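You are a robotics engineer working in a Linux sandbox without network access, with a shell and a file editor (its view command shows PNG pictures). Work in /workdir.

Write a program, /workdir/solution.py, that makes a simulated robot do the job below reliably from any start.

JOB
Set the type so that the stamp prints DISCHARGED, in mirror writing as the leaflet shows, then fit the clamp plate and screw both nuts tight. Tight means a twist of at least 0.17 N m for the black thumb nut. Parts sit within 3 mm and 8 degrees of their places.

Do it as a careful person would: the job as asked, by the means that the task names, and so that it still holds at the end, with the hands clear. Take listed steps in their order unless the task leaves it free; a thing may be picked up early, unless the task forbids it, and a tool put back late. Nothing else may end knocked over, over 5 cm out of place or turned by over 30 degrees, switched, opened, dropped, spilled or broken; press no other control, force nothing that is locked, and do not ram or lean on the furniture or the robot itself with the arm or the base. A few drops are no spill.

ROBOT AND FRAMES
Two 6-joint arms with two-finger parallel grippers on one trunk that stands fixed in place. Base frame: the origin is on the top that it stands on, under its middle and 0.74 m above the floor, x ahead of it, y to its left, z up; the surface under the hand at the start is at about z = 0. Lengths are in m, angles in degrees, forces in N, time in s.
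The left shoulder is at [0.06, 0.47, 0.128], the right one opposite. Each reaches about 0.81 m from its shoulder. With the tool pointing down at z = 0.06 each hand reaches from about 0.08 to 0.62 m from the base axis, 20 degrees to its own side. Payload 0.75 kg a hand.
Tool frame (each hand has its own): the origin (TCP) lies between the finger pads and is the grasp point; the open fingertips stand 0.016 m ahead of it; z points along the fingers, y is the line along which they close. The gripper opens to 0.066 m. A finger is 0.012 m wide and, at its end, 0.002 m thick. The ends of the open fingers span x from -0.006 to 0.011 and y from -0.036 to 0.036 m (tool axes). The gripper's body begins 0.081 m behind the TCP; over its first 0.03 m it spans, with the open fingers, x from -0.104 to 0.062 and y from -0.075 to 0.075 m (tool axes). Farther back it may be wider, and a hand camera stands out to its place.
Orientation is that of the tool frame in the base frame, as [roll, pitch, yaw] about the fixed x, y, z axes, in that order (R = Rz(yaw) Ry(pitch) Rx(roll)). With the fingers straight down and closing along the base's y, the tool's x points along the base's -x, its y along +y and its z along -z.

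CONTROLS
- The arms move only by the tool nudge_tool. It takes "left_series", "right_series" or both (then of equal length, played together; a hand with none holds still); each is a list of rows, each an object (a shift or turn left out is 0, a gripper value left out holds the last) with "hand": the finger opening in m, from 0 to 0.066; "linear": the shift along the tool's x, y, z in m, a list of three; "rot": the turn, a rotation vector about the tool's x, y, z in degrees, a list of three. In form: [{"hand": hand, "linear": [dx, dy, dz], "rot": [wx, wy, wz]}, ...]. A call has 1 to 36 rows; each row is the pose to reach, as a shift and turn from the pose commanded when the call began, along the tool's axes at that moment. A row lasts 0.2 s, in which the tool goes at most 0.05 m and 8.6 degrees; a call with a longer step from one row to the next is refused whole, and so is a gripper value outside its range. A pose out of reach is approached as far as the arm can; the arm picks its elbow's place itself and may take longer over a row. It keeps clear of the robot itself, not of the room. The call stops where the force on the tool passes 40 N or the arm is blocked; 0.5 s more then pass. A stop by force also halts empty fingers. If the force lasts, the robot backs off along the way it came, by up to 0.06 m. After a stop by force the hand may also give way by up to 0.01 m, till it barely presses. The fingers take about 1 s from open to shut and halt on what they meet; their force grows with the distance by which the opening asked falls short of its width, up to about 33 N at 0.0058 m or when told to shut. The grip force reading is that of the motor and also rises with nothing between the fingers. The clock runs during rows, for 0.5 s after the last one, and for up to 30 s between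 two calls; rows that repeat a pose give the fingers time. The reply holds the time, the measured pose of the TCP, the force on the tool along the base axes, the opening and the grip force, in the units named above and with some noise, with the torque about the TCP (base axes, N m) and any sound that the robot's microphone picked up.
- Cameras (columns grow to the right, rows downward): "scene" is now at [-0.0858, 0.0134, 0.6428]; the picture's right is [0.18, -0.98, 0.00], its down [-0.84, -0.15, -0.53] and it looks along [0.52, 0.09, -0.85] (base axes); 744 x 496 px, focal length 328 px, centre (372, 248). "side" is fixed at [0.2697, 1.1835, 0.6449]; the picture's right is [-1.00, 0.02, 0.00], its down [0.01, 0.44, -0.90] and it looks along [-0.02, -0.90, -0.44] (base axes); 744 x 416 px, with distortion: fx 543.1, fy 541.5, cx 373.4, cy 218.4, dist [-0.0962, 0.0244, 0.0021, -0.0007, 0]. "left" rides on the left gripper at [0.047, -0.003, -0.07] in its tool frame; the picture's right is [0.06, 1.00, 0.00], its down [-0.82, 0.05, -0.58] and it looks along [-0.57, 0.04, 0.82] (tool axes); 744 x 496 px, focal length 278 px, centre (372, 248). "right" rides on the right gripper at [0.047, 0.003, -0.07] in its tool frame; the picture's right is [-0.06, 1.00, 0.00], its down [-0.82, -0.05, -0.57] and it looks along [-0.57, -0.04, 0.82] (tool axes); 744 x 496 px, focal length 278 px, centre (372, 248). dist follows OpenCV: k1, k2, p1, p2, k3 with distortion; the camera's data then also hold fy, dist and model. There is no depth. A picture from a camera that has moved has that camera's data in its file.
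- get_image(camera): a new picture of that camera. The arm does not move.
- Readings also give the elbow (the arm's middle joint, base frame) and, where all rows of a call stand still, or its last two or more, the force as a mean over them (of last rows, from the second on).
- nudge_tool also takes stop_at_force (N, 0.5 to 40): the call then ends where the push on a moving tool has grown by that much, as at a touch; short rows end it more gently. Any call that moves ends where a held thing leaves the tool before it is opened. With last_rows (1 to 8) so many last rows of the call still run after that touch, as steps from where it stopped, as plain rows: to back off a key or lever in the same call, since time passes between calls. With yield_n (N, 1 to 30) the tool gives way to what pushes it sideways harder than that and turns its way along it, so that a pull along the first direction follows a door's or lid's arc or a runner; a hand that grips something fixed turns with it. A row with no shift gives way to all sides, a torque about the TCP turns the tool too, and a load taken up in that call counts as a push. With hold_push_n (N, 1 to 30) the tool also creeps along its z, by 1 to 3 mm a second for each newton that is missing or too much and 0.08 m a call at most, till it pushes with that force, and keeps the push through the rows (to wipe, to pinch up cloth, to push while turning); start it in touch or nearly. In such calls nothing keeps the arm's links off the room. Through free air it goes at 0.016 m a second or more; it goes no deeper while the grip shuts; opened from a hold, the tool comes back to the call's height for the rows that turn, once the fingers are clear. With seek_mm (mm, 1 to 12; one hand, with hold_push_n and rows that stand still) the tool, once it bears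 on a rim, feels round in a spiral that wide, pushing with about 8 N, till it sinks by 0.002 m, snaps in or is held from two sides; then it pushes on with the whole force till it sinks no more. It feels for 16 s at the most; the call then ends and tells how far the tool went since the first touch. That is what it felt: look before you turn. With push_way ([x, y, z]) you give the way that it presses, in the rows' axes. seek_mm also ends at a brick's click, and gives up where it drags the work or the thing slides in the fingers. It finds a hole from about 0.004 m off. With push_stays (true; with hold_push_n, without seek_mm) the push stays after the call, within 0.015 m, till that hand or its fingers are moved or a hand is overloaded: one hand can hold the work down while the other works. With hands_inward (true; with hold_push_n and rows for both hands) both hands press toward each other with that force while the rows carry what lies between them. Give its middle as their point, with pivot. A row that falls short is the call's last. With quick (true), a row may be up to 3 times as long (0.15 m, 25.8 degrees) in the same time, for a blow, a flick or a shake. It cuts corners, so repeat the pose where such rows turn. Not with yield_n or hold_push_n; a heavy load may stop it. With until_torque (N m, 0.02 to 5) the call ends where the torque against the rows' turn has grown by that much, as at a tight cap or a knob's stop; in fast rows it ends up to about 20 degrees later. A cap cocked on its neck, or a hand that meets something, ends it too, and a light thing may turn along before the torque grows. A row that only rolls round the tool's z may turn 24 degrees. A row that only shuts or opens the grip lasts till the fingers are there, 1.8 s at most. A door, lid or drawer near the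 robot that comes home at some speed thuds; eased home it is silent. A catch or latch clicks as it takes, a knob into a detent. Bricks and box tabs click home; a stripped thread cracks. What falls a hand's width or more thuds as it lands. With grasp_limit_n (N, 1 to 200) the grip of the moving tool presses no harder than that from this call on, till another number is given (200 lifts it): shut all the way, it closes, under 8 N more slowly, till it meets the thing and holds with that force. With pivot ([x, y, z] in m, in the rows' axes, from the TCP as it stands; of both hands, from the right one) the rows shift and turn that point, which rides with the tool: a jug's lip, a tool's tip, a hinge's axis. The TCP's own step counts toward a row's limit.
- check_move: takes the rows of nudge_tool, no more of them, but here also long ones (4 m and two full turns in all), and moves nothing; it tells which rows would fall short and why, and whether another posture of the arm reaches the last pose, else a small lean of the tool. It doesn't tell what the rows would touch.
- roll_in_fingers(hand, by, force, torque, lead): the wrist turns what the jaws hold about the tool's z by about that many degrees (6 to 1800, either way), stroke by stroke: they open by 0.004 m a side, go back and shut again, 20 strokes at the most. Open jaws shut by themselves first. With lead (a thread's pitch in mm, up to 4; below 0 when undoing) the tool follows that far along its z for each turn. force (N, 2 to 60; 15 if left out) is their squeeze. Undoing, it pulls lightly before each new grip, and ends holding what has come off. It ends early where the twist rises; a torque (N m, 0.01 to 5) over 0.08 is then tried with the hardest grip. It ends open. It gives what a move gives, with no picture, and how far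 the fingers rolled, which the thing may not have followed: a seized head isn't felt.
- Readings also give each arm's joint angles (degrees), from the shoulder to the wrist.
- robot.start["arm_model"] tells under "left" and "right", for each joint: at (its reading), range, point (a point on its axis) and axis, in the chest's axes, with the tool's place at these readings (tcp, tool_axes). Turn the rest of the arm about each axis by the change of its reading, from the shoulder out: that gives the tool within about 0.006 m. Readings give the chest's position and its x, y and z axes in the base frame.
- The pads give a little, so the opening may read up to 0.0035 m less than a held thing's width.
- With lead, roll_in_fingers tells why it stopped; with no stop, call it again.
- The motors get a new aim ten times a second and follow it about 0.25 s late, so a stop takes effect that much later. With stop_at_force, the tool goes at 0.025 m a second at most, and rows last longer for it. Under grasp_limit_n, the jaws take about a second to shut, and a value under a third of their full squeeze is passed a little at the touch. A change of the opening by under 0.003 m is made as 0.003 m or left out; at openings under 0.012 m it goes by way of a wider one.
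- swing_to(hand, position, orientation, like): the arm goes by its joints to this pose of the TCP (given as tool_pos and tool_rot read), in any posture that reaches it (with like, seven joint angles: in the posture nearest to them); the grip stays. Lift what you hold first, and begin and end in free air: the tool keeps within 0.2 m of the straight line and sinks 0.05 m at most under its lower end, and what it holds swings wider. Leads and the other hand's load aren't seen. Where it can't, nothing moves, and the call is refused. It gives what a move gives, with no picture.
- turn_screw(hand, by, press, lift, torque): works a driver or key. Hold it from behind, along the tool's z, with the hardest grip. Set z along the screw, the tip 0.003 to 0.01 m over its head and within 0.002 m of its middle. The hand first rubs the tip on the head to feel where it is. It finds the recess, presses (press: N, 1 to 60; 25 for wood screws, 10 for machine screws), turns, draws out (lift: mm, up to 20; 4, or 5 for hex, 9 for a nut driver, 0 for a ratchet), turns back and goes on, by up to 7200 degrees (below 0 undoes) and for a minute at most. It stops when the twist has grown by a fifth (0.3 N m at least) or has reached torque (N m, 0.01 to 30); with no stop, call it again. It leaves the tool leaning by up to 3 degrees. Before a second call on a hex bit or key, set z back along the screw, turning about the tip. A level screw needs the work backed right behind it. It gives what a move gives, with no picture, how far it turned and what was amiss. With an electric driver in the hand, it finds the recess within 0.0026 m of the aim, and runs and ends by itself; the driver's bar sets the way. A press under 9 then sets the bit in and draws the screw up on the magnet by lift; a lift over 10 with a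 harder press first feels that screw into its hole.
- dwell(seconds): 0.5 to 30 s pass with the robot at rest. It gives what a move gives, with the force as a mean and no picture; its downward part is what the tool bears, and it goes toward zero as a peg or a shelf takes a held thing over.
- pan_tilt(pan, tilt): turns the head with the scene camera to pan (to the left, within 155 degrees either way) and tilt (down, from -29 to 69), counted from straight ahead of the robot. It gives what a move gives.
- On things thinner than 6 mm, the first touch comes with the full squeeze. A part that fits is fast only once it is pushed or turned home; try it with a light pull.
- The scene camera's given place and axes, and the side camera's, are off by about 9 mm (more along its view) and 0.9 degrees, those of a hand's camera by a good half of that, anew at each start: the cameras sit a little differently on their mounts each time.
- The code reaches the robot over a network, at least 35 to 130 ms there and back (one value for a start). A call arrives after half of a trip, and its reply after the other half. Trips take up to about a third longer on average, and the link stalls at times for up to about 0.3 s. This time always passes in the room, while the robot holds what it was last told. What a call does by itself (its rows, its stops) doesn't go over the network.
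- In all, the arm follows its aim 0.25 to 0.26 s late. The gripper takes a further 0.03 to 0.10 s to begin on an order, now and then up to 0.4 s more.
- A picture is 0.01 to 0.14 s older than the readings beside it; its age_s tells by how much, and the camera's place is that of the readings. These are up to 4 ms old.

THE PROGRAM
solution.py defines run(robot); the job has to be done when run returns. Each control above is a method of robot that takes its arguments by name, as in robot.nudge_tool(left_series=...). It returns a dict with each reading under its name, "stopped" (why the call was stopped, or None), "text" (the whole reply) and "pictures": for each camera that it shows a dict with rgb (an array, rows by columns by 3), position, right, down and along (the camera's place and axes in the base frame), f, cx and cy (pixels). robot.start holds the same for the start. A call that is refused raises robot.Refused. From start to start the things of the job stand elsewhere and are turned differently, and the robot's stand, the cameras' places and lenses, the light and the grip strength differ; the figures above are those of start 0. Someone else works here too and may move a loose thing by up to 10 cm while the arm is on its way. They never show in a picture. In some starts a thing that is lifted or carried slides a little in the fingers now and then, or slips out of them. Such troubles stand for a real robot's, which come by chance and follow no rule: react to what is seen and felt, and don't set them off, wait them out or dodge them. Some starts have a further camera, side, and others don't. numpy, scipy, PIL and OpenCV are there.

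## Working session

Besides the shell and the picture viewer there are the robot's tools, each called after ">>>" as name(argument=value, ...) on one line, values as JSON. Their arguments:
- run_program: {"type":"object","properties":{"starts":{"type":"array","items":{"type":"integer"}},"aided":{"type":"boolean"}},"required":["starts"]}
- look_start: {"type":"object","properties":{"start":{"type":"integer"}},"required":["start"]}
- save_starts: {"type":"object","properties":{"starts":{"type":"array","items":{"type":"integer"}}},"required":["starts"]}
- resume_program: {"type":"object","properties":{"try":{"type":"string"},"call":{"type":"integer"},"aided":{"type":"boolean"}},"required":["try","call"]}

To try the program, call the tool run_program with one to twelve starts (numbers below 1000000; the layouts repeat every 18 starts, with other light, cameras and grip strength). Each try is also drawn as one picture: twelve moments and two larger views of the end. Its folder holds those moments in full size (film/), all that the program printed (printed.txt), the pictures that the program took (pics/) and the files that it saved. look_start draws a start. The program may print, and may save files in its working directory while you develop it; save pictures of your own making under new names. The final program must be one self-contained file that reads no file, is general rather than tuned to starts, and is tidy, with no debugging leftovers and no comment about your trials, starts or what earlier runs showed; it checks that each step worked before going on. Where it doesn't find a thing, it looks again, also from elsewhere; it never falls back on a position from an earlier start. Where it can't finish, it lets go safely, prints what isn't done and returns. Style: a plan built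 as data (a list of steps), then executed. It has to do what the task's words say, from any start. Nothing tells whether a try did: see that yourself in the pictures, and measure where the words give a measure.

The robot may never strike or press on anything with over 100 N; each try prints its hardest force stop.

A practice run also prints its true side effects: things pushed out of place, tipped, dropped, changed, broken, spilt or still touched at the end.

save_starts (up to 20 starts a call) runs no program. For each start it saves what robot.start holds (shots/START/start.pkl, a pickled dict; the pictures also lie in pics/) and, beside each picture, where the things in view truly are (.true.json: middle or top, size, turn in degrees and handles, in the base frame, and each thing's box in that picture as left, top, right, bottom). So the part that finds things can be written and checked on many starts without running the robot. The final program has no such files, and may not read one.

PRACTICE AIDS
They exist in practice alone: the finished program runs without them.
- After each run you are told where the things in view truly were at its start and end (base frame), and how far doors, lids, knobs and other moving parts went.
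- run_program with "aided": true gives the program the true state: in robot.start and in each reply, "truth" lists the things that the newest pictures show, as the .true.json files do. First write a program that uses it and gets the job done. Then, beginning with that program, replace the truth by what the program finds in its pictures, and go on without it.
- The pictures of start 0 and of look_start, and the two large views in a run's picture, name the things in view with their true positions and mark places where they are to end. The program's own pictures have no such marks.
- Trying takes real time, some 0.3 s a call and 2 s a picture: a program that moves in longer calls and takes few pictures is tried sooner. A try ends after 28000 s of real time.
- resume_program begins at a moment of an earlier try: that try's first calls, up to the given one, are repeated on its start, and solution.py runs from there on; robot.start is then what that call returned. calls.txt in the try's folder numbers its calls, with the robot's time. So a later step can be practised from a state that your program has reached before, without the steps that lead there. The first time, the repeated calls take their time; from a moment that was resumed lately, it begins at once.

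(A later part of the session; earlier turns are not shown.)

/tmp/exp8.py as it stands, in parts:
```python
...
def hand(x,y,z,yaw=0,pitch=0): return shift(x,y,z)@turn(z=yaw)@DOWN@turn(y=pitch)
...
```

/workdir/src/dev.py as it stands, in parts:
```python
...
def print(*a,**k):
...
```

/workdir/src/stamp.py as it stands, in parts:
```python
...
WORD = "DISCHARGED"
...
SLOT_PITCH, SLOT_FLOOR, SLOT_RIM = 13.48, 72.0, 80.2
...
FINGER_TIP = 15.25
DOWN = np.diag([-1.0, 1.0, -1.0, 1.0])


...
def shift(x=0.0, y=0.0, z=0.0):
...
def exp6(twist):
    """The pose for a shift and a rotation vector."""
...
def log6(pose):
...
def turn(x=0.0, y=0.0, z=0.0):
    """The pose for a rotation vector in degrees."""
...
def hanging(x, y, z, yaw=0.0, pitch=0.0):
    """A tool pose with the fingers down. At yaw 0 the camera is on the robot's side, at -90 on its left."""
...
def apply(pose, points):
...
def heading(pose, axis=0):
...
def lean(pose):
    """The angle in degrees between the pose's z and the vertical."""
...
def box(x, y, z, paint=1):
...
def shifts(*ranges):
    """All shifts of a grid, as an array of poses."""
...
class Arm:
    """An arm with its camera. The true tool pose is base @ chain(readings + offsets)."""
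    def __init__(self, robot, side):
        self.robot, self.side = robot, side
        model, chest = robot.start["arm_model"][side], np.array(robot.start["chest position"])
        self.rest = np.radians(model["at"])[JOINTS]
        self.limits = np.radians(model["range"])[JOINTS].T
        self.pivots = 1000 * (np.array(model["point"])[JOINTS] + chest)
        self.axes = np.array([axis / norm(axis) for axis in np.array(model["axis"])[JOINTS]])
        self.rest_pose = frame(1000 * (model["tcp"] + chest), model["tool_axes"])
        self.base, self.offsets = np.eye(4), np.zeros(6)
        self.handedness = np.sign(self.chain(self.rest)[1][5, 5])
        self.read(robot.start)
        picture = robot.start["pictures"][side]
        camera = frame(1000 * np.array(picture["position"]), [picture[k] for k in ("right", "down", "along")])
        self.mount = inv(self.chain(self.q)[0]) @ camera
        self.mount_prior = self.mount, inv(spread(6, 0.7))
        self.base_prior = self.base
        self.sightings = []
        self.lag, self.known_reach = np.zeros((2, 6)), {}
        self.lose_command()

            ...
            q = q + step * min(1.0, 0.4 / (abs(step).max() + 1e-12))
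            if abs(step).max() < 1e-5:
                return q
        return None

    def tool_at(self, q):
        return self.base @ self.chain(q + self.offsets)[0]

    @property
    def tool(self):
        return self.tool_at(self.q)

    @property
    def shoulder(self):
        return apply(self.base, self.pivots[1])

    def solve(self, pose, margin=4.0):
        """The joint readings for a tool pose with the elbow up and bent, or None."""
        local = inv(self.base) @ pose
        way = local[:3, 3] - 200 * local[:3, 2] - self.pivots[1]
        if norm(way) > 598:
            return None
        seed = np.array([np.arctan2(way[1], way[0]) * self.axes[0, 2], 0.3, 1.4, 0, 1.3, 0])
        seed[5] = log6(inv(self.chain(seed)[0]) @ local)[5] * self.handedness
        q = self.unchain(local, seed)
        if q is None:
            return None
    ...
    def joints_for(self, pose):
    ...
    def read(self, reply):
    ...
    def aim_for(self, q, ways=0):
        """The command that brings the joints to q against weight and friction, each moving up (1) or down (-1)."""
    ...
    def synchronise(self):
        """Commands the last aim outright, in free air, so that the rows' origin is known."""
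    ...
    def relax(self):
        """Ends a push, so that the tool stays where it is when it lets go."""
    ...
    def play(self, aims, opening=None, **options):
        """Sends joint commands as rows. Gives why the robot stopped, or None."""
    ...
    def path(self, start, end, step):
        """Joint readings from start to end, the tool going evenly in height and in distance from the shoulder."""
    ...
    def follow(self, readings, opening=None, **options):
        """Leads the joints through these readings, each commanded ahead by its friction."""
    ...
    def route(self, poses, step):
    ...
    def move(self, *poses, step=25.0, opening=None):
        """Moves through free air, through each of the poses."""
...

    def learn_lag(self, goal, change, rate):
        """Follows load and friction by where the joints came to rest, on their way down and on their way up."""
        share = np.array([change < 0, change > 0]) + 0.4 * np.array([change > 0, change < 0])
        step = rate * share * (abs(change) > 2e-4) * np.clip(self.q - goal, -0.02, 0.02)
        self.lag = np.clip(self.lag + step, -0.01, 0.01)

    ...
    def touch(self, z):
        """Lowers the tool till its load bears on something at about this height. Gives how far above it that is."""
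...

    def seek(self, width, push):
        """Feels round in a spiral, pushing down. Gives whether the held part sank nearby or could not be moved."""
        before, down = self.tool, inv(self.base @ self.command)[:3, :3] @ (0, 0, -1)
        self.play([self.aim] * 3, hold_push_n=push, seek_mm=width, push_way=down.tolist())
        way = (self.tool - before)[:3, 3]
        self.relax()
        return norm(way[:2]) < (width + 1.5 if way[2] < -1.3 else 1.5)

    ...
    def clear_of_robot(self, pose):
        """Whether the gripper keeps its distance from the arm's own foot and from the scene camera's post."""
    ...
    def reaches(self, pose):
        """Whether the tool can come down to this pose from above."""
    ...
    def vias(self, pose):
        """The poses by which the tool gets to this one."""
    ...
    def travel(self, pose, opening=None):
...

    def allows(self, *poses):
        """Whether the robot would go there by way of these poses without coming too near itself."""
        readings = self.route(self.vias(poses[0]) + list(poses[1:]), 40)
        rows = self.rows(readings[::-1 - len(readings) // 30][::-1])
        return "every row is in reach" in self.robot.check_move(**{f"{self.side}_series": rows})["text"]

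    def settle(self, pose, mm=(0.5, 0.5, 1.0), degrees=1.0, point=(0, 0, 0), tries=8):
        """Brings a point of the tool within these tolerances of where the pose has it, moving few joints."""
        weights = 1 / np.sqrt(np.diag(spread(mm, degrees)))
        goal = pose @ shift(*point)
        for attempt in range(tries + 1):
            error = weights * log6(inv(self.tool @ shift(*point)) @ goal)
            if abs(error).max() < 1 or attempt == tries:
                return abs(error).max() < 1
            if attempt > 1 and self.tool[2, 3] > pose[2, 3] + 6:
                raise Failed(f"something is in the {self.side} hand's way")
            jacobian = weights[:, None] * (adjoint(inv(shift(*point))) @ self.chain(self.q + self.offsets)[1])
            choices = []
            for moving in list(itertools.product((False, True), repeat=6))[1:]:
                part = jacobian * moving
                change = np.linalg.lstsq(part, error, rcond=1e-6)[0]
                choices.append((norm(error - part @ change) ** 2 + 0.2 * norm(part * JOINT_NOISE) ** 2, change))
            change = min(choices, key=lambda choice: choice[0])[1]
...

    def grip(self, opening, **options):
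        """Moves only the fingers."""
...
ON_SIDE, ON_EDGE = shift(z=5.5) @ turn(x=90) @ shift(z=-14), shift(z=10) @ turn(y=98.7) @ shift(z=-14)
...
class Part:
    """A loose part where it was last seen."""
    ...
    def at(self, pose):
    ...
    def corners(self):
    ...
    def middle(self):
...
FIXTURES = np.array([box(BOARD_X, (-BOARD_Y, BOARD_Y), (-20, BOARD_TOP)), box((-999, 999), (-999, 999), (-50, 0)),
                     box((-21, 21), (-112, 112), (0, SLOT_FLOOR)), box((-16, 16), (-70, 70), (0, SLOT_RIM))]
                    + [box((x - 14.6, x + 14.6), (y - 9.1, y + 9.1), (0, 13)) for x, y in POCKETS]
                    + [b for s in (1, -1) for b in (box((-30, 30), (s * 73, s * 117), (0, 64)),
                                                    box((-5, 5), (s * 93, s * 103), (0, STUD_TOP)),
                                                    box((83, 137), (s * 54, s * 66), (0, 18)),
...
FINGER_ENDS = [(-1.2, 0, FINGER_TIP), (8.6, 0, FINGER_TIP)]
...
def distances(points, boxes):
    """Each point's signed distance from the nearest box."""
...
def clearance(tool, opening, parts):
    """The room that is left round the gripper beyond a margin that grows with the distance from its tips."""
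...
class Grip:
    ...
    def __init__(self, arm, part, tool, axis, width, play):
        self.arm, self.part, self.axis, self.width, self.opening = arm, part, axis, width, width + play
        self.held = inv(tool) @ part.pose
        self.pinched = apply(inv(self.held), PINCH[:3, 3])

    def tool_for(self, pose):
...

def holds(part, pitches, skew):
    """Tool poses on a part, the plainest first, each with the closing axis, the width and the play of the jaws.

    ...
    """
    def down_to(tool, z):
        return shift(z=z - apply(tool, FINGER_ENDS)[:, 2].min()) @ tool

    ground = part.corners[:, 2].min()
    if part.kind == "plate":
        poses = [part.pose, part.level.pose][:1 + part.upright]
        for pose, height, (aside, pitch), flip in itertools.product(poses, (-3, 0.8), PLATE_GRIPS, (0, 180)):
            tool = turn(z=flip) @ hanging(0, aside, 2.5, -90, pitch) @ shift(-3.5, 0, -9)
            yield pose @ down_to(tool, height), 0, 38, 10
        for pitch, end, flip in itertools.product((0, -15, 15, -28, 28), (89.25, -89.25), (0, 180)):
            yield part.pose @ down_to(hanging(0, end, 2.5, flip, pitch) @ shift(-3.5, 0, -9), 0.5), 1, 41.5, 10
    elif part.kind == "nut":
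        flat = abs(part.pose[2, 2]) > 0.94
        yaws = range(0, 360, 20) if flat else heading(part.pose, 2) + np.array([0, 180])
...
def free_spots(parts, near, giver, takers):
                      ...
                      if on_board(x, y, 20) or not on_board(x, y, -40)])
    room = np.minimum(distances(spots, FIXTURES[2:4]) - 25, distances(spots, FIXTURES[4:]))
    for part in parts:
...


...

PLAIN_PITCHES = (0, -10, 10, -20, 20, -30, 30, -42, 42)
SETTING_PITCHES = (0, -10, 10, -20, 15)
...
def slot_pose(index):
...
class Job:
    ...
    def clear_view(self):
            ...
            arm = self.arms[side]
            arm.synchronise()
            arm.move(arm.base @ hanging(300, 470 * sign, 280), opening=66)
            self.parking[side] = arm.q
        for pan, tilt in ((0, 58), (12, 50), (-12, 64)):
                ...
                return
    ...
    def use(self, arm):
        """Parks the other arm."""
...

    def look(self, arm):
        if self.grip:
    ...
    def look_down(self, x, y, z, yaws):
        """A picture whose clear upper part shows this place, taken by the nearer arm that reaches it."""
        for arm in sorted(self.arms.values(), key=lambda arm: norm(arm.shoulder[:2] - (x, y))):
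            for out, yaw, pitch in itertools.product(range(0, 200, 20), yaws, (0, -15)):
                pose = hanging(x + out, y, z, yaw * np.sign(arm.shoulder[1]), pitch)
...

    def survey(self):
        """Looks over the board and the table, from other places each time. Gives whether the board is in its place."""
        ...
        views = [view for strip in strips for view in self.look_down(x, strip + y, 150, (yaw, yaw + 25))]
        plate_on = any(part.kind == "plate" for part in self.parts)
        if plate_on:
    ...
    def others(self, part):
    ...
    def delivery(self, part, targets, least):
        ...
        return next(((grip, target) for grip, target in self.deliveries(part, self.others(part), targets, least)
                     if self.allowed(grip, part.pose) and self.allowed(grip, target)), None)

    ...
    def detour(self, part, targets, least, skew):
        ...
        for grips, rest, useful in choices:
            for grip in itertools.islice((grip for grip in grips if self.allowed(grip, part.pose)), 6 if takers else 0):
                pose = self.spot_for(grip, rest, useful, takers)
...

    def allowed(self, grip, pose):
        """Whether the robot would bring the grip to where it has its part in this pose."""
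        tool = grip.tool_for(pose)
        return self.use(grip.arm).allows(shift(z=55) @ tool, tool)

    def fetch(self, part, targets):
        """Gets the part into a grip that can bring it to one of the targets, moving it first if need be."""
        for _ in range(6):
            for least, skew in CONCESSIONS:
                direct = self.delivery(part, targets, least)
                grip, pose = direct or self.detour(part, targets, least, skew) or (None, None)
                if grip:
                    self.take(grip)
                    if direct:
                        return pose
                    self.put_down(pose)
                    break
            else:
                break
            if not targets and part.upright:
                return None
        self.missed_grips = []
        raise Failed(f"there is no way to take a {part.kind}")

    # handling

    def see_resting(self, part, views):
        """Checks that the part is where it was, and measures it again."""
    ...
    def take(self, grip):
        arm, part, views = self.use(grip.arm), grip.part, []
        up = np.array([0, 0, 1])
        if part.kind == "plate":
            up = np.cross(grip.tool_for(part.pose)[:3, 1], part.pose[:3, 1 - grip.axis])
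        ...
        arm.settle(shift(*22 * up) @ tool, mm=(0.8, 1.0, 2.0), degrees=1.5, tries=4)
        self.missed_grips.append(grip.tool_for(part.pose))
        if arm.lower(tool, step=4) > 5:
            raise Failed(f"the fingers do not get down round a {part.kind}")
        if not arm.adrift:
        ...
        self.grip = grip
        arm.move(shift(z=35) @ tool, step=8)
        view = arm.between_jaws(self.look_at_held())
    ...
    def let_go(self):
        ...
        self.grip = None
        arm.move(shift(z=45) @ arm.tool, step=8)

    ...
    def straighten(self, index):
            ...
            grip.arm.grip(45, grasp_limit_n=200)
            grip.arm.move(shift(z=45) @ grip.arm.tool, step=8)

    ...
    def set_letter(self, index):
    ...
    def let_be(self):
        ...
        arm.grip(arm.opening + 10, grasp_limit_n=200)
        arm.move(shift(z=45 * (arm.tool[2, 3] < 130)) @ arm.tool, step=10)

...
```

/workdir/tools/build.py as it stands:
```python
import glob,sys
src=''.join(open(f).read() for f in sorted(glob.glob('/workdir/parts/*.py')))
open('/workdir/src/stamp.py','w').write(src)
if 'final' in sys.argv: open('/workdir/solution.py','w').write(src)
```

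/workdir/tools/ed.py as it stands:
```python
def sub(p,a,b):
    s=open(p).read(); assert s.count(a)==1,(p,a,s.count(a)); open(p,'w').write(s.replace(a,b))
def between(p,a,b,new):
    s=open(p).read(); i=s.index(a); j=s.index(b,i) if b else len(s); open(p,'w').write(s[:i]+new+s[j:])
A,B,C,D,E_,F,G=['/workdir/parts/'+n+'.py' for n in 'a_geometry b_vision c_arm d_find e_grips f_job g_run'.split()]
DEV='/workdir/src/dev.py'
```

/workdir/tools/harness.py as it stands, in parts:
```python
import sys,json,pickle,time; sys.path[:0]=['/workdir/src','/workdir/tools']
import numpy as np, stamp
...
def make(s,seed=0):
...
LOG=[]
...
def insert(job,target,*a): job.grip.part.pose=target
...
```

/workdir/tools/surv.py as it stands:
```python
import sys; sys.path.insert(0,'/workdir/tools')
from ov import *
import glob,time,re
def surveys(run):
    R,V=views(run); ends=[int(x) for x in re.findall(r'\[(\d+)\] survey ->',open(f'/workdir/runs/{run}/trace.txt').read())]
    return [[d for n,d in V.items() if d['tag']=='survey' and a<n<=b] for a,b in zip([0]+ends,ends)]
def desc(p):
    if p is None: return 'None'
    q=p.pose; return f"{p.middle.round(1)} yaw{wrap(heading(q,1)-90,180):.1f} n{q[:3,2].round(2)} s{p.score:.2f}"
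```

View /tmp/m.png

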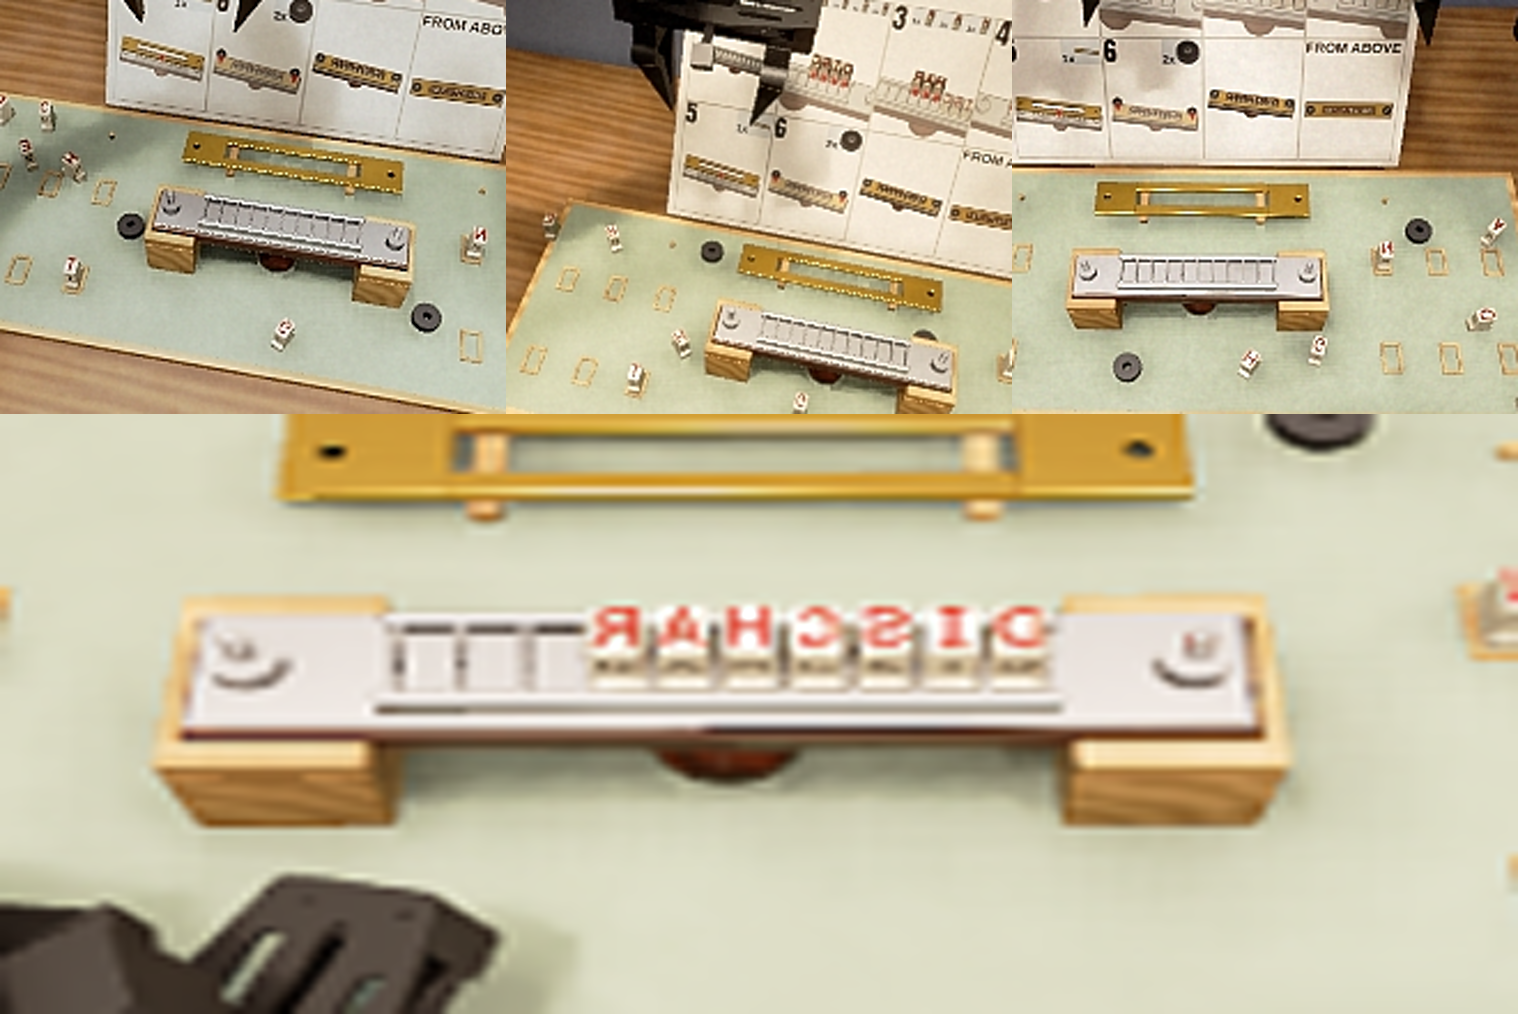

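```bash
cd /workdir && grep -n "FIXTURES" parts/*.py && cat > /tmp/e1.py <<'E'
import sys; sys.path.insert(0,'/workdir/tools')
from ed import *
sub(A,"DOWN = np.diag([-1.0, 1.0, -1.0, 1.0])\n","UP = np.array([0.0, 0.0, 1.0])\nDOWN = np.diag([-1.0, 1.0, -1.0, 1.0])\n")
sub(E_,"""                     box((-21, 21), (-112, 112), (0, SLOT_FLOOR)), box((-16, 16), (-70, 70), (0, SLOT_RIM))]
""","""                     box((-21, 21), (-112, 112), (56, SLOT_FLOOR)), box((-16, 16), (-70, 70), (56, SLOT_RIM)),
                     box((-19, 19), (-19, 19), (0, 56))]
""")
sub(E_,"distances(spots, FIXTURES[2:4]) - 25","distances(spots + 60 * UP, FIXTURES[2:4]) - 25")
sub(E_,"""        self.held = inv(tool) @ part.pose
""","""        self.held, self.way = inv(tool) @ part.pose, UP
""")
sub(C,"""        self.lag, self.known_reach = np.zeros((2, 6)), {}
""","""        self.lag, self.known_reach, self.way_out = np.zeros((2, 6)), {}, UP
""")
sub(C,"""    def learn_lag(""",'''    def lift(self, height=45):
        """Takes the tool up by the way that it came, which is slanted where it reached under something."""
        self.move(shift(*height * self.way_out / self.way_out[2]) @ self.tool, step=8)
        self.way_out = UP

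    def learn_lag(''')
between(C,"    def allows(","    def settle(",'''    def allows(self, *poses):
        """Whether the robot would go there by way of these poses without coming too near itself."""
        readings = self.route(self.vias(poses[0]), 40)
        readings = readings[::1 + len(readings) // 28] + [self.joints_for(pose) for pose in poses]
        rows = self.rows([self.aim_for(q) for q in readings])
        return "every row is in reach" in self.robot.check_move(**{f"{self.side}_series": rows})["text"]

''')
sub(F,"-30, 30, -42, 42)","-30, 30, -42, 42, -54)")
sub(F,"if self.allowed(grip, part.pose) and self.allowed(grip, target)","if self.find_way(grip) and self.allowed(grip, target)")
sub(F,"if self.allowed(grip, part.pose)), 6","if self.find_way(grip)), 6")
sub(F,"itertools.islice((grip for grip in grips if self.find_way(grip)), 6","itertools.islice(filter(self.find_way, grips), 6")
sub(F,"""    def fetch(""",'''    def find_way(self, grip):
        """Whether the grip can get at its part and take it out, straight up or else along the fingers."""
        arm, part, tool = grip.arm, grip.part, grip.tool_for(grip.part.pose)
        for grip.way in (UP, -tool[:3, 2]):
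            moves = [shift(*distance * grip.way) for distance in range(55, -1, -11)]
            rooms = [min(clearance(move @ tool, grip.opening, self.others(part)), 0) for move in moves]
            lifted = np.vstack([apply(move, part.corners) for move in (shift(z=20) @ moves[0], *moves)])
            caught = part.middle[2] < 45 and distances(lifted, FIXTURES[2:4]).min() < 1
            if (min(rooms) > rooms[-1] - 1 and not caught and (grip.way is UP or arm.reaches(moves[0] @ tool))
                    and self.use(arm).allows(*moves @ tool)):
                return True
        return False

    def fetch(''')
sub(F,"""        up = np.array([0, 0, 1])
        if part""","""        self.missed_grips.append(grip.tool_for(part.pose))
        up = grip.way
        if part""")
sub(F,"""        arm.synchronise()
        for height in (55, 22):""","""        arm.synchronise()
        arm.way_out = grip.way
        for height in (55, 22):""")
sub(F,"""        self.missed_grips.append(grip.tool_for(part.pose))
        if arm.lower""","""        if arm.lower""")
sub(F,"arm.move(shift(z=35) @ tool, step=8)","arm.lift(35)")
s=open(F).read()
s=s.replace("grip.arm.move(shift(z=45) @ grip.arm.tool, step=8)","grip.arm.lift()").replace("arm.move(shift(z=45) @ arm.tool, step=8)","arm.lift()")
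s=s.replace("arm.move(shift(z=45 * (arm.tool[2, 3] < 130)) @ arm.tool, step=10)","arm.lift(45 * (arm.tool[2, 3] < 130))")
open(F,'w').write(s)
E
python /tmp/e1.py && python tools/build.py && cat > /tmp/t35.py <<'E'
import sys; sys.path[:0]=['/workdir/tools','/tmp']
from surv import *
import harness
from harness import make,LOG
_t=Job.take
def take(job,grip):
    _t(job,grip); LOG.append(f"a{grip.axis}o{grip.opening-grip.width:.0f}"+('' if grip.way is UP else 'W'))
Job.take=take
if __name__=='__main__':
  for i in range(int(sys.argv[1]),40,2):
    rng=np.random.default_rng(i); job,H=make(i%18,1); n=int(rng.integers(0,9))
    job.parts=[q for q in job.parts if q.kind!='slug' or q.letter in ('N','T')]
    for k in range(n): q=Part('slug',slot_pose(k),WORD[k]); q.fitted=True; job.parts.append(q)
    while True:
        edge=rng.random()<.25
        pose=shift(rng.choice([1,-1])*rng.uniform(8,40),rng.uniform(-70,70),10)@turn(z=rng.uniform(0,360))@(ON_EDGE if edge else ON_SIDE)
        q=Part('slug',pose)
        if distances(q.corners,FIXTURES[2:]).min()>0 and all(norm(o.middle-q.middle)>30 for o in job.parts): break
    q.true=WORD[n]; job.parts.append(q); LOG.clear(); t0=time.process_time(); m=q.middle.round()
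    try: job.set_letter(n)
    except Failed as e: LOG.append(f'FAIL')
    print(i,H[:2],m,f'hd{heading(pose,2):.0f}',' '.join(LOG[:2]+LOG[2:][-1:]),f'{time.process_time()-t0:.0f}s',flush=True)
E
export OMP_NUM_THREADS=1; (python /tmp/t35.py 0 > /tmp/o0 2>&1 &  python /tmp/t35.py 1 > /tmp/o1 2>&1; wait); cat /tmp/o0 /tmp/o1
```

```text
parts/d_find.py:418:    room = [distances(poses[:, :3] @ (0, 0, z, 1), FIXTURES[:3]) for z in (4, 24)]
parts/e_grips.py:15:FIXTURES = np.array([box(BOARD_X, (-BOARD_Y, BOARD_Y), (-20, BOARD_TOP)), box((-999, 999), (-999, 999), (-50, 0)),
parts/e_grips.py:40:    near = (FIXTURES[:, :3] < points.max(0) + 15).all(1) & (FIXTURES[:, 3:6] > points.min(0) - 15).all(1)
parts/e_grips.py:42:    room = distances(points, FIXTURES[near])
parts/e_grips.py:122:    room = np.minimum(distances(spots, FIXTURES[2:4]) - 25, distances(spots, FIXTURES[4:]))
0 [285.  25.] [-8. 50. 16.] hd-78 FAIL 4s
2 [185.  25.] [ 34. -57.  15.] hd126 r20/-1n a2o21W a0o10 4s
4 [335.  75.] [-39. -59.  15.] hd129 l42/1n a0o18W a0o10 1s
6 [235. -25.] [18. 25. 16.] hd-46 FAIL 4s
8 [235. -25.] [18. 41. 16.] hd-137 FAIL 4s
10 [185.  25.] [-34. -49.  20.] hd-175 FAIL 6s
12 [235. -25.] [ 14. -45.  16.] hd36 FAIL 3s
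14 [235. -25.] [-30.  50.  15.] hd141 FAIL 2s
16 [185.  25.] [ 35. -64.  20.] hd-71 r30/-1n a2o6 a0o10 2s
18 [285.  25.] [-31.  57.  16.] hd-130 l20/-0n a0o25W a0o10 3s
20 [185.  25.] [40. 27. 20.] hd162 l20/2 a1o10 a0o10 2s
22 [335.  75.] [ 22. -56.  20.] hd133 FAIL 6s
24 [235. -25.] [-11.  34.  16.] hd-155 FAIL 3s
26 [235. -25.] [-25.  49.  20.] hd121 FAIL 6s
28 [185.  25.] [39.  5. 16.] hd-167 l30/-1 a0o10W a0o10 2s
30 [235. -25.] [28. 56. 16.] hd51 FAIL 3s
32 [235. -25.] [-30.  46.  15.] hd75 FAIL 3s
34 [185.  25.] [37.  3. 16.] hd-103 l30/1 a2o10 a0o10 1s
36 [285.  25.] [ 37. -14.  16.] hd156 l10/-4n a0o21W a0o10 4s
38 [185.  25.] [17. 39. 15.] hd8 l46/-1 a0o10W a0o10 0s
1 [235. -25.] [ 32. -31.  16.] hd85 r42/1 a2o10W a0o10 1s
3 [235. -25.] [-31. -39.  16.] hd-151 r30/1n a0o18W a0o10 2s
5 [185. -25.] [-26. -32.  20.] hd-43 FAIL 6s
7 [185.  25.] [-33. -39.  15.] hd18 FAIL 4s
9 [185.  25.] [-27.  39.  16.] hd168 FAIL 9s
11 [185. -25.] [ 27. -66.  16.] hd-37 FAIL 2s
13 [185.  25.] [-34. -33.  16.] hd-62 FAIL 4s
15 [235. -25.] [-35.   8.  16.] hd-111 r42/-1n a2o21W a0o10 3s
17 [235. -25.] [-28.  33.  16.] hd-84 l20/-3 a2o10W a0o10 3s
19 [235. -25.] [-25. -26.  16.] hd-120 r54/-0n a2o25W a0o10 2s
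21 [235. -25.] [ 15. -44.  16.] hd-107 FAIL 3s
23 [185. -25.] [-12. -54.  15.] hd145 FAIL 2s
25 [185.  25.] [ 33. -53.  20.] hd81 FAIL 5s
27 [185.  25.] [-14. -29.  16.] hd-110 FAIL 2s
29 [185. -25.] [ 24. -33.  16.] hd-43 r30/-1n a0o21W a0o10 2s
31 [185.  25.] [39. 29. 16.] hd-14 l46/1 a0o10 a0o10 0s
33 [235. -25.] [ 37. -35.  15.] hd122 r30/1n a2o18 a0o10 2s
35 [235. -25.] [38. 63. 16.] hd-55 l20/0n a0o25W a0o10 1s
37 [235. -25.] [-10. -44.  16.] hd-51 FAIL 2s
39 [235. -25.] [ 29. -40.  16.] hd-7 r46/1 a0o10W a0o10 0s
```

```bash
cd /workdir && cat > /tmp/e2.py <<'E'
import sys; sys.path.insert(0,'/workdir/tools')
from ed import *
sub(E_,'''    def down_to(tool, z):
        return shift(z=z - apply(tool, FINGER_ENDS)[:, 2].min()) @ tool

''','')
sub(E_,'''def holds(part''','''def down_to(tool, z):
    """The tool pose raised or lowered till the fingers end at this height."""
    return shift(z=z - apply(tool, FINGER_ENDS)[:, 2].min()) @ tool


def presses(part):
    """Tool poses with the shut fingers' ends on top of a part, each with the shift that draws it toward the hand."""
    for pitch, yaw in itertools.product((20, -20, 30, -30, 42, -42, -54), range(0, 360, 15)):
        tool = hanging(*part.middle, yaw, pitch) @ inv(shift(*FINGER_ENDS[pitch < 0]))
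        yield down_to(tool, part.corners[:, 2].max()), shift(*-40 * tool[:2, 2] / norm(tool[:2, 2]))


def holds(part''')
sub(C,'''        before, down = self.tool, inv(self.base @ self.command)[:3, :3] @ (0, 0, -1)
        self.play([self.aim] * 3, hold_push_n=push, seek_mm=width, push_way=down.tolist())
''','''        before = self.tool
        self.play([self.aim] * 3, hold_push_n=push, seek_mm=width, push_way=self.downward)
''')
sub(C,'''    def seek(self''','''    @property
    def downward(self):
        """Straight down in the axes of the next rows."""
        return (inv(self.base @ self.command)[:3, :3] @ -UP).tolist()

    def wipe(self, move, push):
        """Shifts the tool while it pushes down."""
        self.follow(self.route([move @ self.tool], 3), hold_push_n=push, push_way=self.downward)
        self.relax()

    def seek(self''')
between(F,"    def find_way(","    def fetch(",'''    def passable(self, arm, tool, opening, way, others):
        """Whether the tool can come to a pose from this direction with no less room than it has there."""
        poses = [shift(*distance * way) @ tool for distance in range(55, -1, -11)]
        rooms = [min(clearance(pose, opening, others), 0) for pose in poses]
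        return min(rooms) > rooms[-1] - 1 and (way is UP or arm.reaches(poses[0])) and self.use(arm).allows(*poses)

    def find_way(self, grip):
        """Whether the grip can get at its part and take it out, straight up or else along the fingers."""
        part, tool = grip.part, grip.tool_for(grip.part.pose)
        for grip.way in (UP, -tool[:3, 2]):
            lifted = np.vstack([part.corners + rise for rise in (40 * grip.way, 55 * grip.way, 55 * grip.way + 20 * UP)])
            caught = part.middle[2] < 45 and distances(lifted, FIXTURES[2:4]).min() < 1
            if not caught and self.passable(grip.arm, tool, grip.opening, grip.way, self.others(part)):
                return True
        return False

    def drag(self, part):
        """Draws a part out of a corner with the shut fingers pressed on it. Gives whether there was room for that."""
        others = self.others(part)
        for (tool, pull), arm in itertools.product(presses(part), self.arms.values()):
            drawn = part.at(shift(z=4) @ pull @ part.pose)
            if (min(clearance(tool, 0, others), clearance(pull @ tool, 0, others)) > 0.3
                    and distances(drawn.corners, FIXTURES).min() > 0 and arm.reaches(tool) and arm.reaches(pull @ tool)
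                    and self.passable(arm, tool, 0, -tool[:3, 2], others)):
                arm.travel(shift(z=6) @ tool @ shift(z=-55), opening=0)
                arm.way_out = -tool[:3, 2]
                arm.move(shift(z=6) @ tool, step=6)
                arm.settle(shift(z=6) @ tool, mm=1.5, degrees=2, tries=3)
                arm.touch(tool[2, 3])
                arm.wipe(pull, 5)
                arm.lift(30)
                return True
        return False

''')
sub(F,'''        plate_on = any(''','''        if self.surveys > 1:
            views += [view for y in (-45, 45) for view in self.look_under(np.sign(x), y)]
        plate_on = any(''')
sub(F,'''    def survey(self''','''    def look_under(self, sign, y):
        """A slanted picture of the ground under the holder, from one of its long sides."""
        for x, yaw, arm in itertools.product((95, 75), (90, 60, 120, 30), self.by_nearness(sign * 95, y)):
            pose = hanging(sign * x, y, 90, -yaw * np.sign(arm.shoulder[1])) @ shift(x=-25)
            if arm.reaches(pose) and clearance(pose, 66, self.parts) > 5 and self.use(arm).allows(pose):
                arm.travel(pose, opening=66)
                return [self.look(arm)]
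        return []

    def survey(self''')
sub(F,'''        for arm in sorted(self.arms.values(), key=lambda arm: norm(arm.shoulder[:2] - (x, y))):
''','''        for arm in self.by_nearness(x, y):
''')
sub(F,'''    def look(self, arm):''','''    def by_nearness(self, x, y):
        return sorted(self.arms.values(), key=lambda arm: norm(arm.shoulder[:2] - (x, y)))

    def look(self, arm):''')
E
python /tmp/e2.py && python tools/build.py && cat > /tmp/t36.py <<'E'
import sys; sys.path[:0]=['/workdir/tools','/tmp']
from surv import *
import harness
from harness import make,LOG
def trav(a,p,opening=None): LOG.append(f"{a.side[0]} {p[:3,3].round()} p{180-lean(p):.0f} dir{np.degrees(np.arctan2(-p[1,2],-p[0,2])):.0f} cam{(p@a.mount)[:3,3].round()}")
Arm.travel=trav
for n in 'move settle touch wipe lift'.split(): setattr(Arm,n,lambda *a,**k:None)
if __name__=='__main__':
  for i in range(int(sys.argv[1]),40,2):
    rng=np.random.default_rng(i); job,H=make(i%18,1); n=int(rng.integers(0,9))
    job.parts=[q for q in job.parts if q.kind!='slug' or q.letter in ('N','T')]
    for k in range(n): q=Part('slug',slot_pose(k),WORD[k]); q.fitted=True; job.parts.append(q)
    while True:
        edge=rng.random()<.25
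        pose=shift(rng.choice([1,-1])*rng.uniform(8,40),rng.uniform(-70,70),10)@turn(z=rng.uniform(0,360))@(ON_EDGE if edge else ON_SIDE)
        q=Part('slug',pose)
        if distances(q.corners,FIXTURES[2:]).min()>0 and all(norm(o.middle-q.middle)>30 for o in job.parts): break
    job.parts.append(q); LOG.clear(); t0=time.process_time(); m=q.middle.round()
    print(i,H[:2],m,job.drag(q),LOG and LOG[0].split('cam')[0],f'{time.process_time()-t0:.0f}s',flush=True)
    if i<6:
        LOG.clear()
        for s in (1,-1):
            for y in (-45,45): job.look_under(s,y)
        print('   ',[l[0]+l.split('cam')[1] for l in LOG])
E
export OMP_NUM_THREADS=1; (python /tmp/t36.py 0 > /tmp/o0 2>&1 &  python /tmp/t36.py 1 > /tmp/o1 2>&1; wait); cat /tmp/o0 /tmp/o1; python - <<'E'
import sys; sys.path[:0]=['/workdir/src']
from stamp import *
for p in (30,-30): print(p,apply(hanging(0,0,0,0,p),FINGER_ENDS).round(1).tolist(), apply(hanging(0,0,0,0,p),(47,0,-70)).round())
E
```

```text
0 [285.  25.] [-8. 50. 16.] False [] 2s
    ['r[ 83. -65. 159.]', 'l[ 92.  68. 160.]', 'r[-98. -66. 159.]', 'l[-98.  68. 160.]']
2 [185.  25.] [ 34. -57.  15.] True l [ 61. -50.  92.] p30 dir15  1s
    ['r[ 92. -66. 159.]', 'l[ 92.  68. 160.]', 'l[-109.  -27.  160.]', 'l[-116.   54.  160.]']
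4 [335.  75.] [-39. -59.  15.] True l [-61. -53.  93.] p20 dir165  0s
    ['l[ 93.  68. 159.]', 'l[-97. -22. 159.]', 'l[-97.  68. 159.]']
6 [235. -25.] [18. 25. 16.] False [] 2s
8 [235. -25.] [18. 41. 16.] False [] 2s
10 [185.  25.] [-34. -49.  20.] True r [-58. -73. 100.] p30 dir-135  1s
12 [235. -25.] [ 14. -45.  16.] False [] 2s
14 [235. -25.] [-30.  50.  15.] True l [-63.  59.  88.] p30 dir165  0s
16 [185.  25.] [ 35. -64.  20.] True r [ 74. -74.  97.] p42 dir-15  1s
18 [285.  25.] [-31.  57.  16.] True l [-65.  57.  88.] p30 dir180  1s
20 [185.  25.] [40. 27. 20.] True l [ 63.  27. 105.] p20 dir-0  0s
22 [335.  75.] [ 22. -56.  20.] False [] 2s
24 [235. -25.] [-11.  34.  16.] False [] 2s
26 [235. -25.] [-25.  49.  20.] True l [-70.  60.  92.] p42 dir165  1s
28 [185.  25.] [39.  5. 16.] True l [55.  5. 96.] p20 dir-0  0s
30 [235. -25.] [28. 56. 16.] False [] 1s
32 [235. -25.] [-30.  46.  15.] True l [-74.  20.  75.] p54 dir-150  2s
34 [185.  25.] [37.  3. 16.] True l [53.  3. 96.] p20 dir-0  0s
36 [285.  25.] [ 37. -14.  16.] True r [ 72. -34.  85.] p42 dir-30  1s
38 [185.  25.] [17. 39. 15.] False [] 1s
1 [235. -25.] [ 32. -31.  16.] True r [ 60. -31.  92.] p30 dir-0  1s
    ['r[ 92. -67. 159.]', 'l[ 92.  68. 160.]', 'r[-98. -67. 159.]', 'l[-98.  68. 160.]']
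3 [235. -25.] [-31. -39.  16.] True l [-54. -39.  93.] p20 dir180  0s
    ['r[ 92. -67. 159.]', 'l[ 93.  68. 160.]', 'r[-98. -67. 159.]', 'l[-97.  68. 160.]']
5 [185. -25.] [-26. -32.  20.] True r [-66. -55.  92.] p42 dir-150  1s
    ['r[ 92. -67. 159.]', 'l[ 93.  68. 159.]', 'r[-115.  -53.  159.]', 'r[-108.   28.  159.]']
7 [185.  25.] [-33. -39.  15.] False [] 2s
9 [185.  25.] [-27.  39.  16.] False [] 1s
11 [185. -25.] [ 27. -66.  16.] False [] 1s
13 [185.  25.] [-34. -33.  16.] False [] 2s
15 [235. -25.] [-35.   8.  16.] True l [-75.  31.  80.] p42 dir150  1s
17 [235. -25.] [-28.  33.  16.] False [] 2s
19 [235. -25.] [-25. -26.  16.] True l [-70. -38.  80.] p42 dir-165  1s
21 [235. -25.] [ 15. -44.  16.] False [] 1s
23 [185. -25.] [-12. -54.  15.] False [] 1s
25 [185.  25.] [ 33. -53.  20.] True l [ 56. -53. 105.] p20 dir-0  0s
27 [185.  25.] [-14. -29.  16.] False [] 1s
29 [185. -25.] [ 24. -33.  16.] True r [ 65. -33.  85.] p42 dir-0  1s
31 [185.  25.] [39. 29. 16.] True l [55. 29. 96.] p20 dir-0  0s
33 [235. -25.] [ 37. -35.  15.] True r [ 53. -35.  96.] p20 dir-0  0s
35 [235. -25.] [38. 63. 16.] True r [73. 42. 85.] p42 dir-30  1s
37 [235. -25.] [-10. -44.  16.] False [] 1s
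39 [235. -25.] [ 29. -40.  16.] True r [ 52. -40.  93.] p20 dir-0  0s
30 [[-6.6, 0.0, -13.8], [-15.1, 0.0, -8.9]] [-6.  0. 84.]
-30 [[8.7, 0.0, -12.6], [0.2, 0.0, -17.5]] [-76.   0.  37.]
```

```bash
cd /workdir && cat > /tmp/t37.py <<'E'
import sys; sys.path[:0]=['/workdir/tools','/tmp']
from surv import *
import harness
from harness import make,LOG
for lay,x,y in ((12,28,56),(12,18,41),(7,-33,-39),(17,-28,33),(0,-8,50)):
    job,H=make(lay,1); job.parts=[q for q in job.parts if q.kind!='slug' or q.letter in ('N','T')]
    for k in range(6): q=Part('slug',slot_pose(k),WORD[k]); q.fitted=True; job.parts.append(q)
    part=Part('slug',shift(x,y,10)@ON_SIDE); print(H,x,y); out=[]
    for tool,pull in presses(part):
        c=clearance(tool,0,job.parts)
        if c>-3:
            out.append(f"p{180-lean(tool):.0f}{'+' if tool[2,0]>0 else '-'}d{np.degrees(np.arctan2(-tool[1,2],-tool[0,2])):.0f} c{c:.0f}/{clearance(pull@tool,0,job.parts):.0f} "+' '.join(a.side[0]+''.join(str(int(v)) for v in (a.clear_of_robot(tool),a.solve(tool) is not None,a.reaches(tool),a.reaches(pull@tool),a.reaches(tool@shift(z=-55)))) for a in job.arms.values()))
    print(' | '.join(out))
print(np.degrees(job.arms['left'].limits).round())
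E
OMP_NUM_THREADS=1 python /tmp/t37.py
```

```text
[235. -25.   0.] 28 56
p20+d-0 c-2/3 l11111 r11100 | p30+d-0 c-2/-13 l11111 r11000 | p30+d15 c-3/-14 l11111 r10000 | p30+d-15 c-1/-14 l11100 r11110 | p30-d-0 c-2/10 l11111 r11000 | p30-d15 c-3/10 l11111 r10000 | p42+d-30 c-3/-25 l10000 r11111 | p42-d-15 c2/10 l11100 r11100 | p42-d-0 c2/10 l11110 r10000 | p42-d15 c-3/10 l11111 r10000 | p54-d-30 c-1/-20 l10000 r11111 | p54-d30 c-3/-20 l11111 r10000
[235. -25.   0.] 18 41
p30+d-0 c-3/-4 l11111 r11100 | p42+d-0 c-0/-25 l11100 r11000 | p42+d15 c-1/-25 l11111 r10000 | p42+d-15 c-1/-25 l10000 r11111 | p42-d-0 c1/10 l11110 r11000 | p54-d-15 c1/-20 l10000 r11110 | p54-d-0 c6/-20 l11100 r10000 | p54-d15 c-0/-20 l11111 r10000
[185.  25.   0.] -33 -39
p20+d180 c3/10 l01000 r01000 | p20-d-180 c-1/10 l11100 r11100 | p30+d165 c4/10 l01000 r01000 | p30+d180 c8/10 l01000 r01000 | p30+d-165 c3/10 l01000 r01000 | p30-d-180 c6/10 l01000 r01000 | p30-d-165 c1/10 l01000 r01000 | p30-d165 c-0/10 l01000 r01000 | p42+d150 c2/10 l01000 r01000 | p42+d165 c10/10 l01000 r01000 | p42+d180 c10/10 l01000 r01000 | p42+d-165 c6/10 l01000 r01000 | p42+d-150 c1/10 l01000 r01000 | p42-d-180 c10/10 l01000 r01000 | p42-d-165 c6/10 l01000 r01000 | p42-d-150 c-1/10 l01000 r01000 | p42-d150 c-0/10 l01000 r01000 | p42-d165 c6/10 l01000 r01000 | p54-d-180 c10/10 l01000 r01000 | p54-d-165 c10/10 l01000 r01000 | p54-d-150 c2/10 l01000 r01000 | p54-d135 c-2/10 l01000 r01000 | p54-d150 c4/10 l01000 r01000 | p54-d165 c10/10 l01000 r01000
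[235. -25.   0.] -28 33
p20+d180 c1/10 l11101 r11101 | p30+d165 c-1/10 l11100 r11100 | p30+d180 c4/10 l11100 r11100 | p30+d-165 c-1/10 l11100 r11100 | p30-d-180 c2/10 l11100 r11100 | p30-d165 c-3/10 l11100 r11100 | p42+d165 c2/10 l01000 r01000 | p42+d180 c9/10 l01000 r01000 | p42+d-165 c8/10 l01000 r01000 | p42+d-150 c-3/10 l11111 r11111 | p42-d-180 c8/10 l01000 r01000 | p42-d-165 c2/10 l01000 r01000 | p42-d150 c-2/10 l11111 r11111 | p42-d165 c2/10 l01000 r01000 | p54-d-180 c10/10 l01000 r01000 | p54-d-165 c10/10 l01000 r01000 | p54-d-150 c-1/10 l11111 r11111 | p54-d150 c-3/10 l11111 r11111 | p54-d165 c7/10 l01000 r01000
[285.  25.   0.] -8 50
p54-d-180 c-1/10 l11111 r11111
[[-175. -104.    2. -175. -105. -175.]
 [ 175.   70.  178.  175.  126.  175.]]
```

```bash
cd /workdir && cat > /tmp/e3.py <<'E'
import sys; sys.path.insert(0,'/workdir/tools')
from ed import *
sub(E_,"        self.held, self.way = inv(tool) @ part.pose, UP\n","        self.held = inv(tool) @ part.pose\n")
sub(C,"self.lag, self.known_reach, self.way_out = np.zeros((2, 6)), {}, UP","self.lag, self.known_reach = np.zeros((2, 6)), {}")
between(C,"    def lift(","    def learn_lag(",'''    def lift(self, height=45):
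        self.move(shift(z=height) @ self.tool, step=8)

''')
between(E_,"def presses(","def holds(",'''def drags(part):
    """Pairs of tool poses: with the shut fingers' ends on top of a part, and swung toward the hand from there."""
    for pitch, yaw in itertools.product((20, -20, 30, -30, 38, -38, 46, -46, -54), range(0, 360, 15)):
        way = -hanging(0, 0, 0, yaw, pitch)[:3, 2] * (1, 1, 0) / np.sin(np.radians(abs(pitch)))
        yield [down_to(hanging(*part.middle + out * way, yaw, share * pitch) @ inv(shift(*FINGER_ENDS[pitch < 0])),
                       part.corners[:, 2].max()) for out, share in ((4, 1), (49, 0.5))]


''')
between(C,"    def wipe(","    def seek(",'''    def wipe(self, pose, push):
        """Moves to a pose while pushing down."""
        self.follow(self.route([pose], 2), hold_push_n=push, push_way=self.downward)
        self.relax()

''')
between(F,"    def allowed(","    def fetch(",'''    def allowed(self, grip, pose):
        """Whether the grip can come down to where it has its part in this pose, past the holder and the robot."""
        corners, tools = grip.part.at(pose).corners, shifts(0, 0, range(55, -1, -11)) @ grip.tool_for(pose)
        rooms = [min(clearance(tool, grip.opening, self.others(grip.part)), 0) for tool in tools]
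        under_holder = corners[:, 2].max() < 56 and distances(corners * (1, 1, 0) + 60 * UP, FIXTURES[2:3]).min() < 1
        return min(rooms) > rooms[-1] - 1 and not under_holder and self.use(grip.arm).allows(*tools)

    def drag(self, part):
        """Draws a part out of a corner with the shut fingers pressed on it. Gives whether there was room for that."""
        for (start, end), arm in itertools.product(drags(part), self.by_nearness(*part.middle[:2])):
            swing = shift(z=6) @ [end @ exp6(share * log6(inv(end) @ start)) for share in (0, 0.5, 1)]
            drawn = part.corners + (end - start)[:3, 3] * (1, 1, 0) + 4 * UP
            if (distances(drawn, FIXTURES).min() > 0
                    and all(clearance(tool, 0, self.others(part)) > -0.5 for tool in (start, end, *swing))
                    and arm.reaches(start) and arm.reaches(end) and self.use(arm).allows(*swing, start)):
                arm.travel(shift(z=30) @ end, opening=0)
                try:
                    arm.move(*swing, step=5)
                    arm.settle(swing[-1], mm=1.5, degrees=2, tries=3)
                    arm.touch(start[2, 3])
                    arm.wipe(end, 5)
                finally:
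                    arm.move(swing[0], shift(z=45) @ end, step=5)
                return True
        return False

''')
sub(F,"self.find_way(grip) and","self.allowed(grip, part.pose) and")
sub(F,"itertools.islice(filter(self.find_way, grips), 6","itertools.islice((grip for grip in grips if self.allowed(grip, part.pose)), 6")
sub(F,"        up = grip.way\n","        up = UP\n")
sub(F,"        arm.way_out = grip.way\n","")
E
python /tmp/e3.py && python tools/build.py
export OMP_NUM_THREADS=1; (python /tmp/t36.py 0 > /tmp/o0 2>&1 &  python /tmp/t36.py 1 > /tmp/o1 2>&1; wait); cat /tmp/o0 /tmp/o1 | grep -v "True\|^  "
```

```text
0 [285.  25.] [-8. 50. 16.] False [] 1s
24 [235. -25.] [-11.  34.  16.] False [] 1s
7 [185.  25.] [-33. -39.  15.] False [] 1s
13 [185.  25.] [-34. -33.  16.] False [] 2s
27 [185.  25.] [-14. -29.  16.] False [] 1s
37 [235. -25.] [-10. -44.  16.] False [] 0s
```

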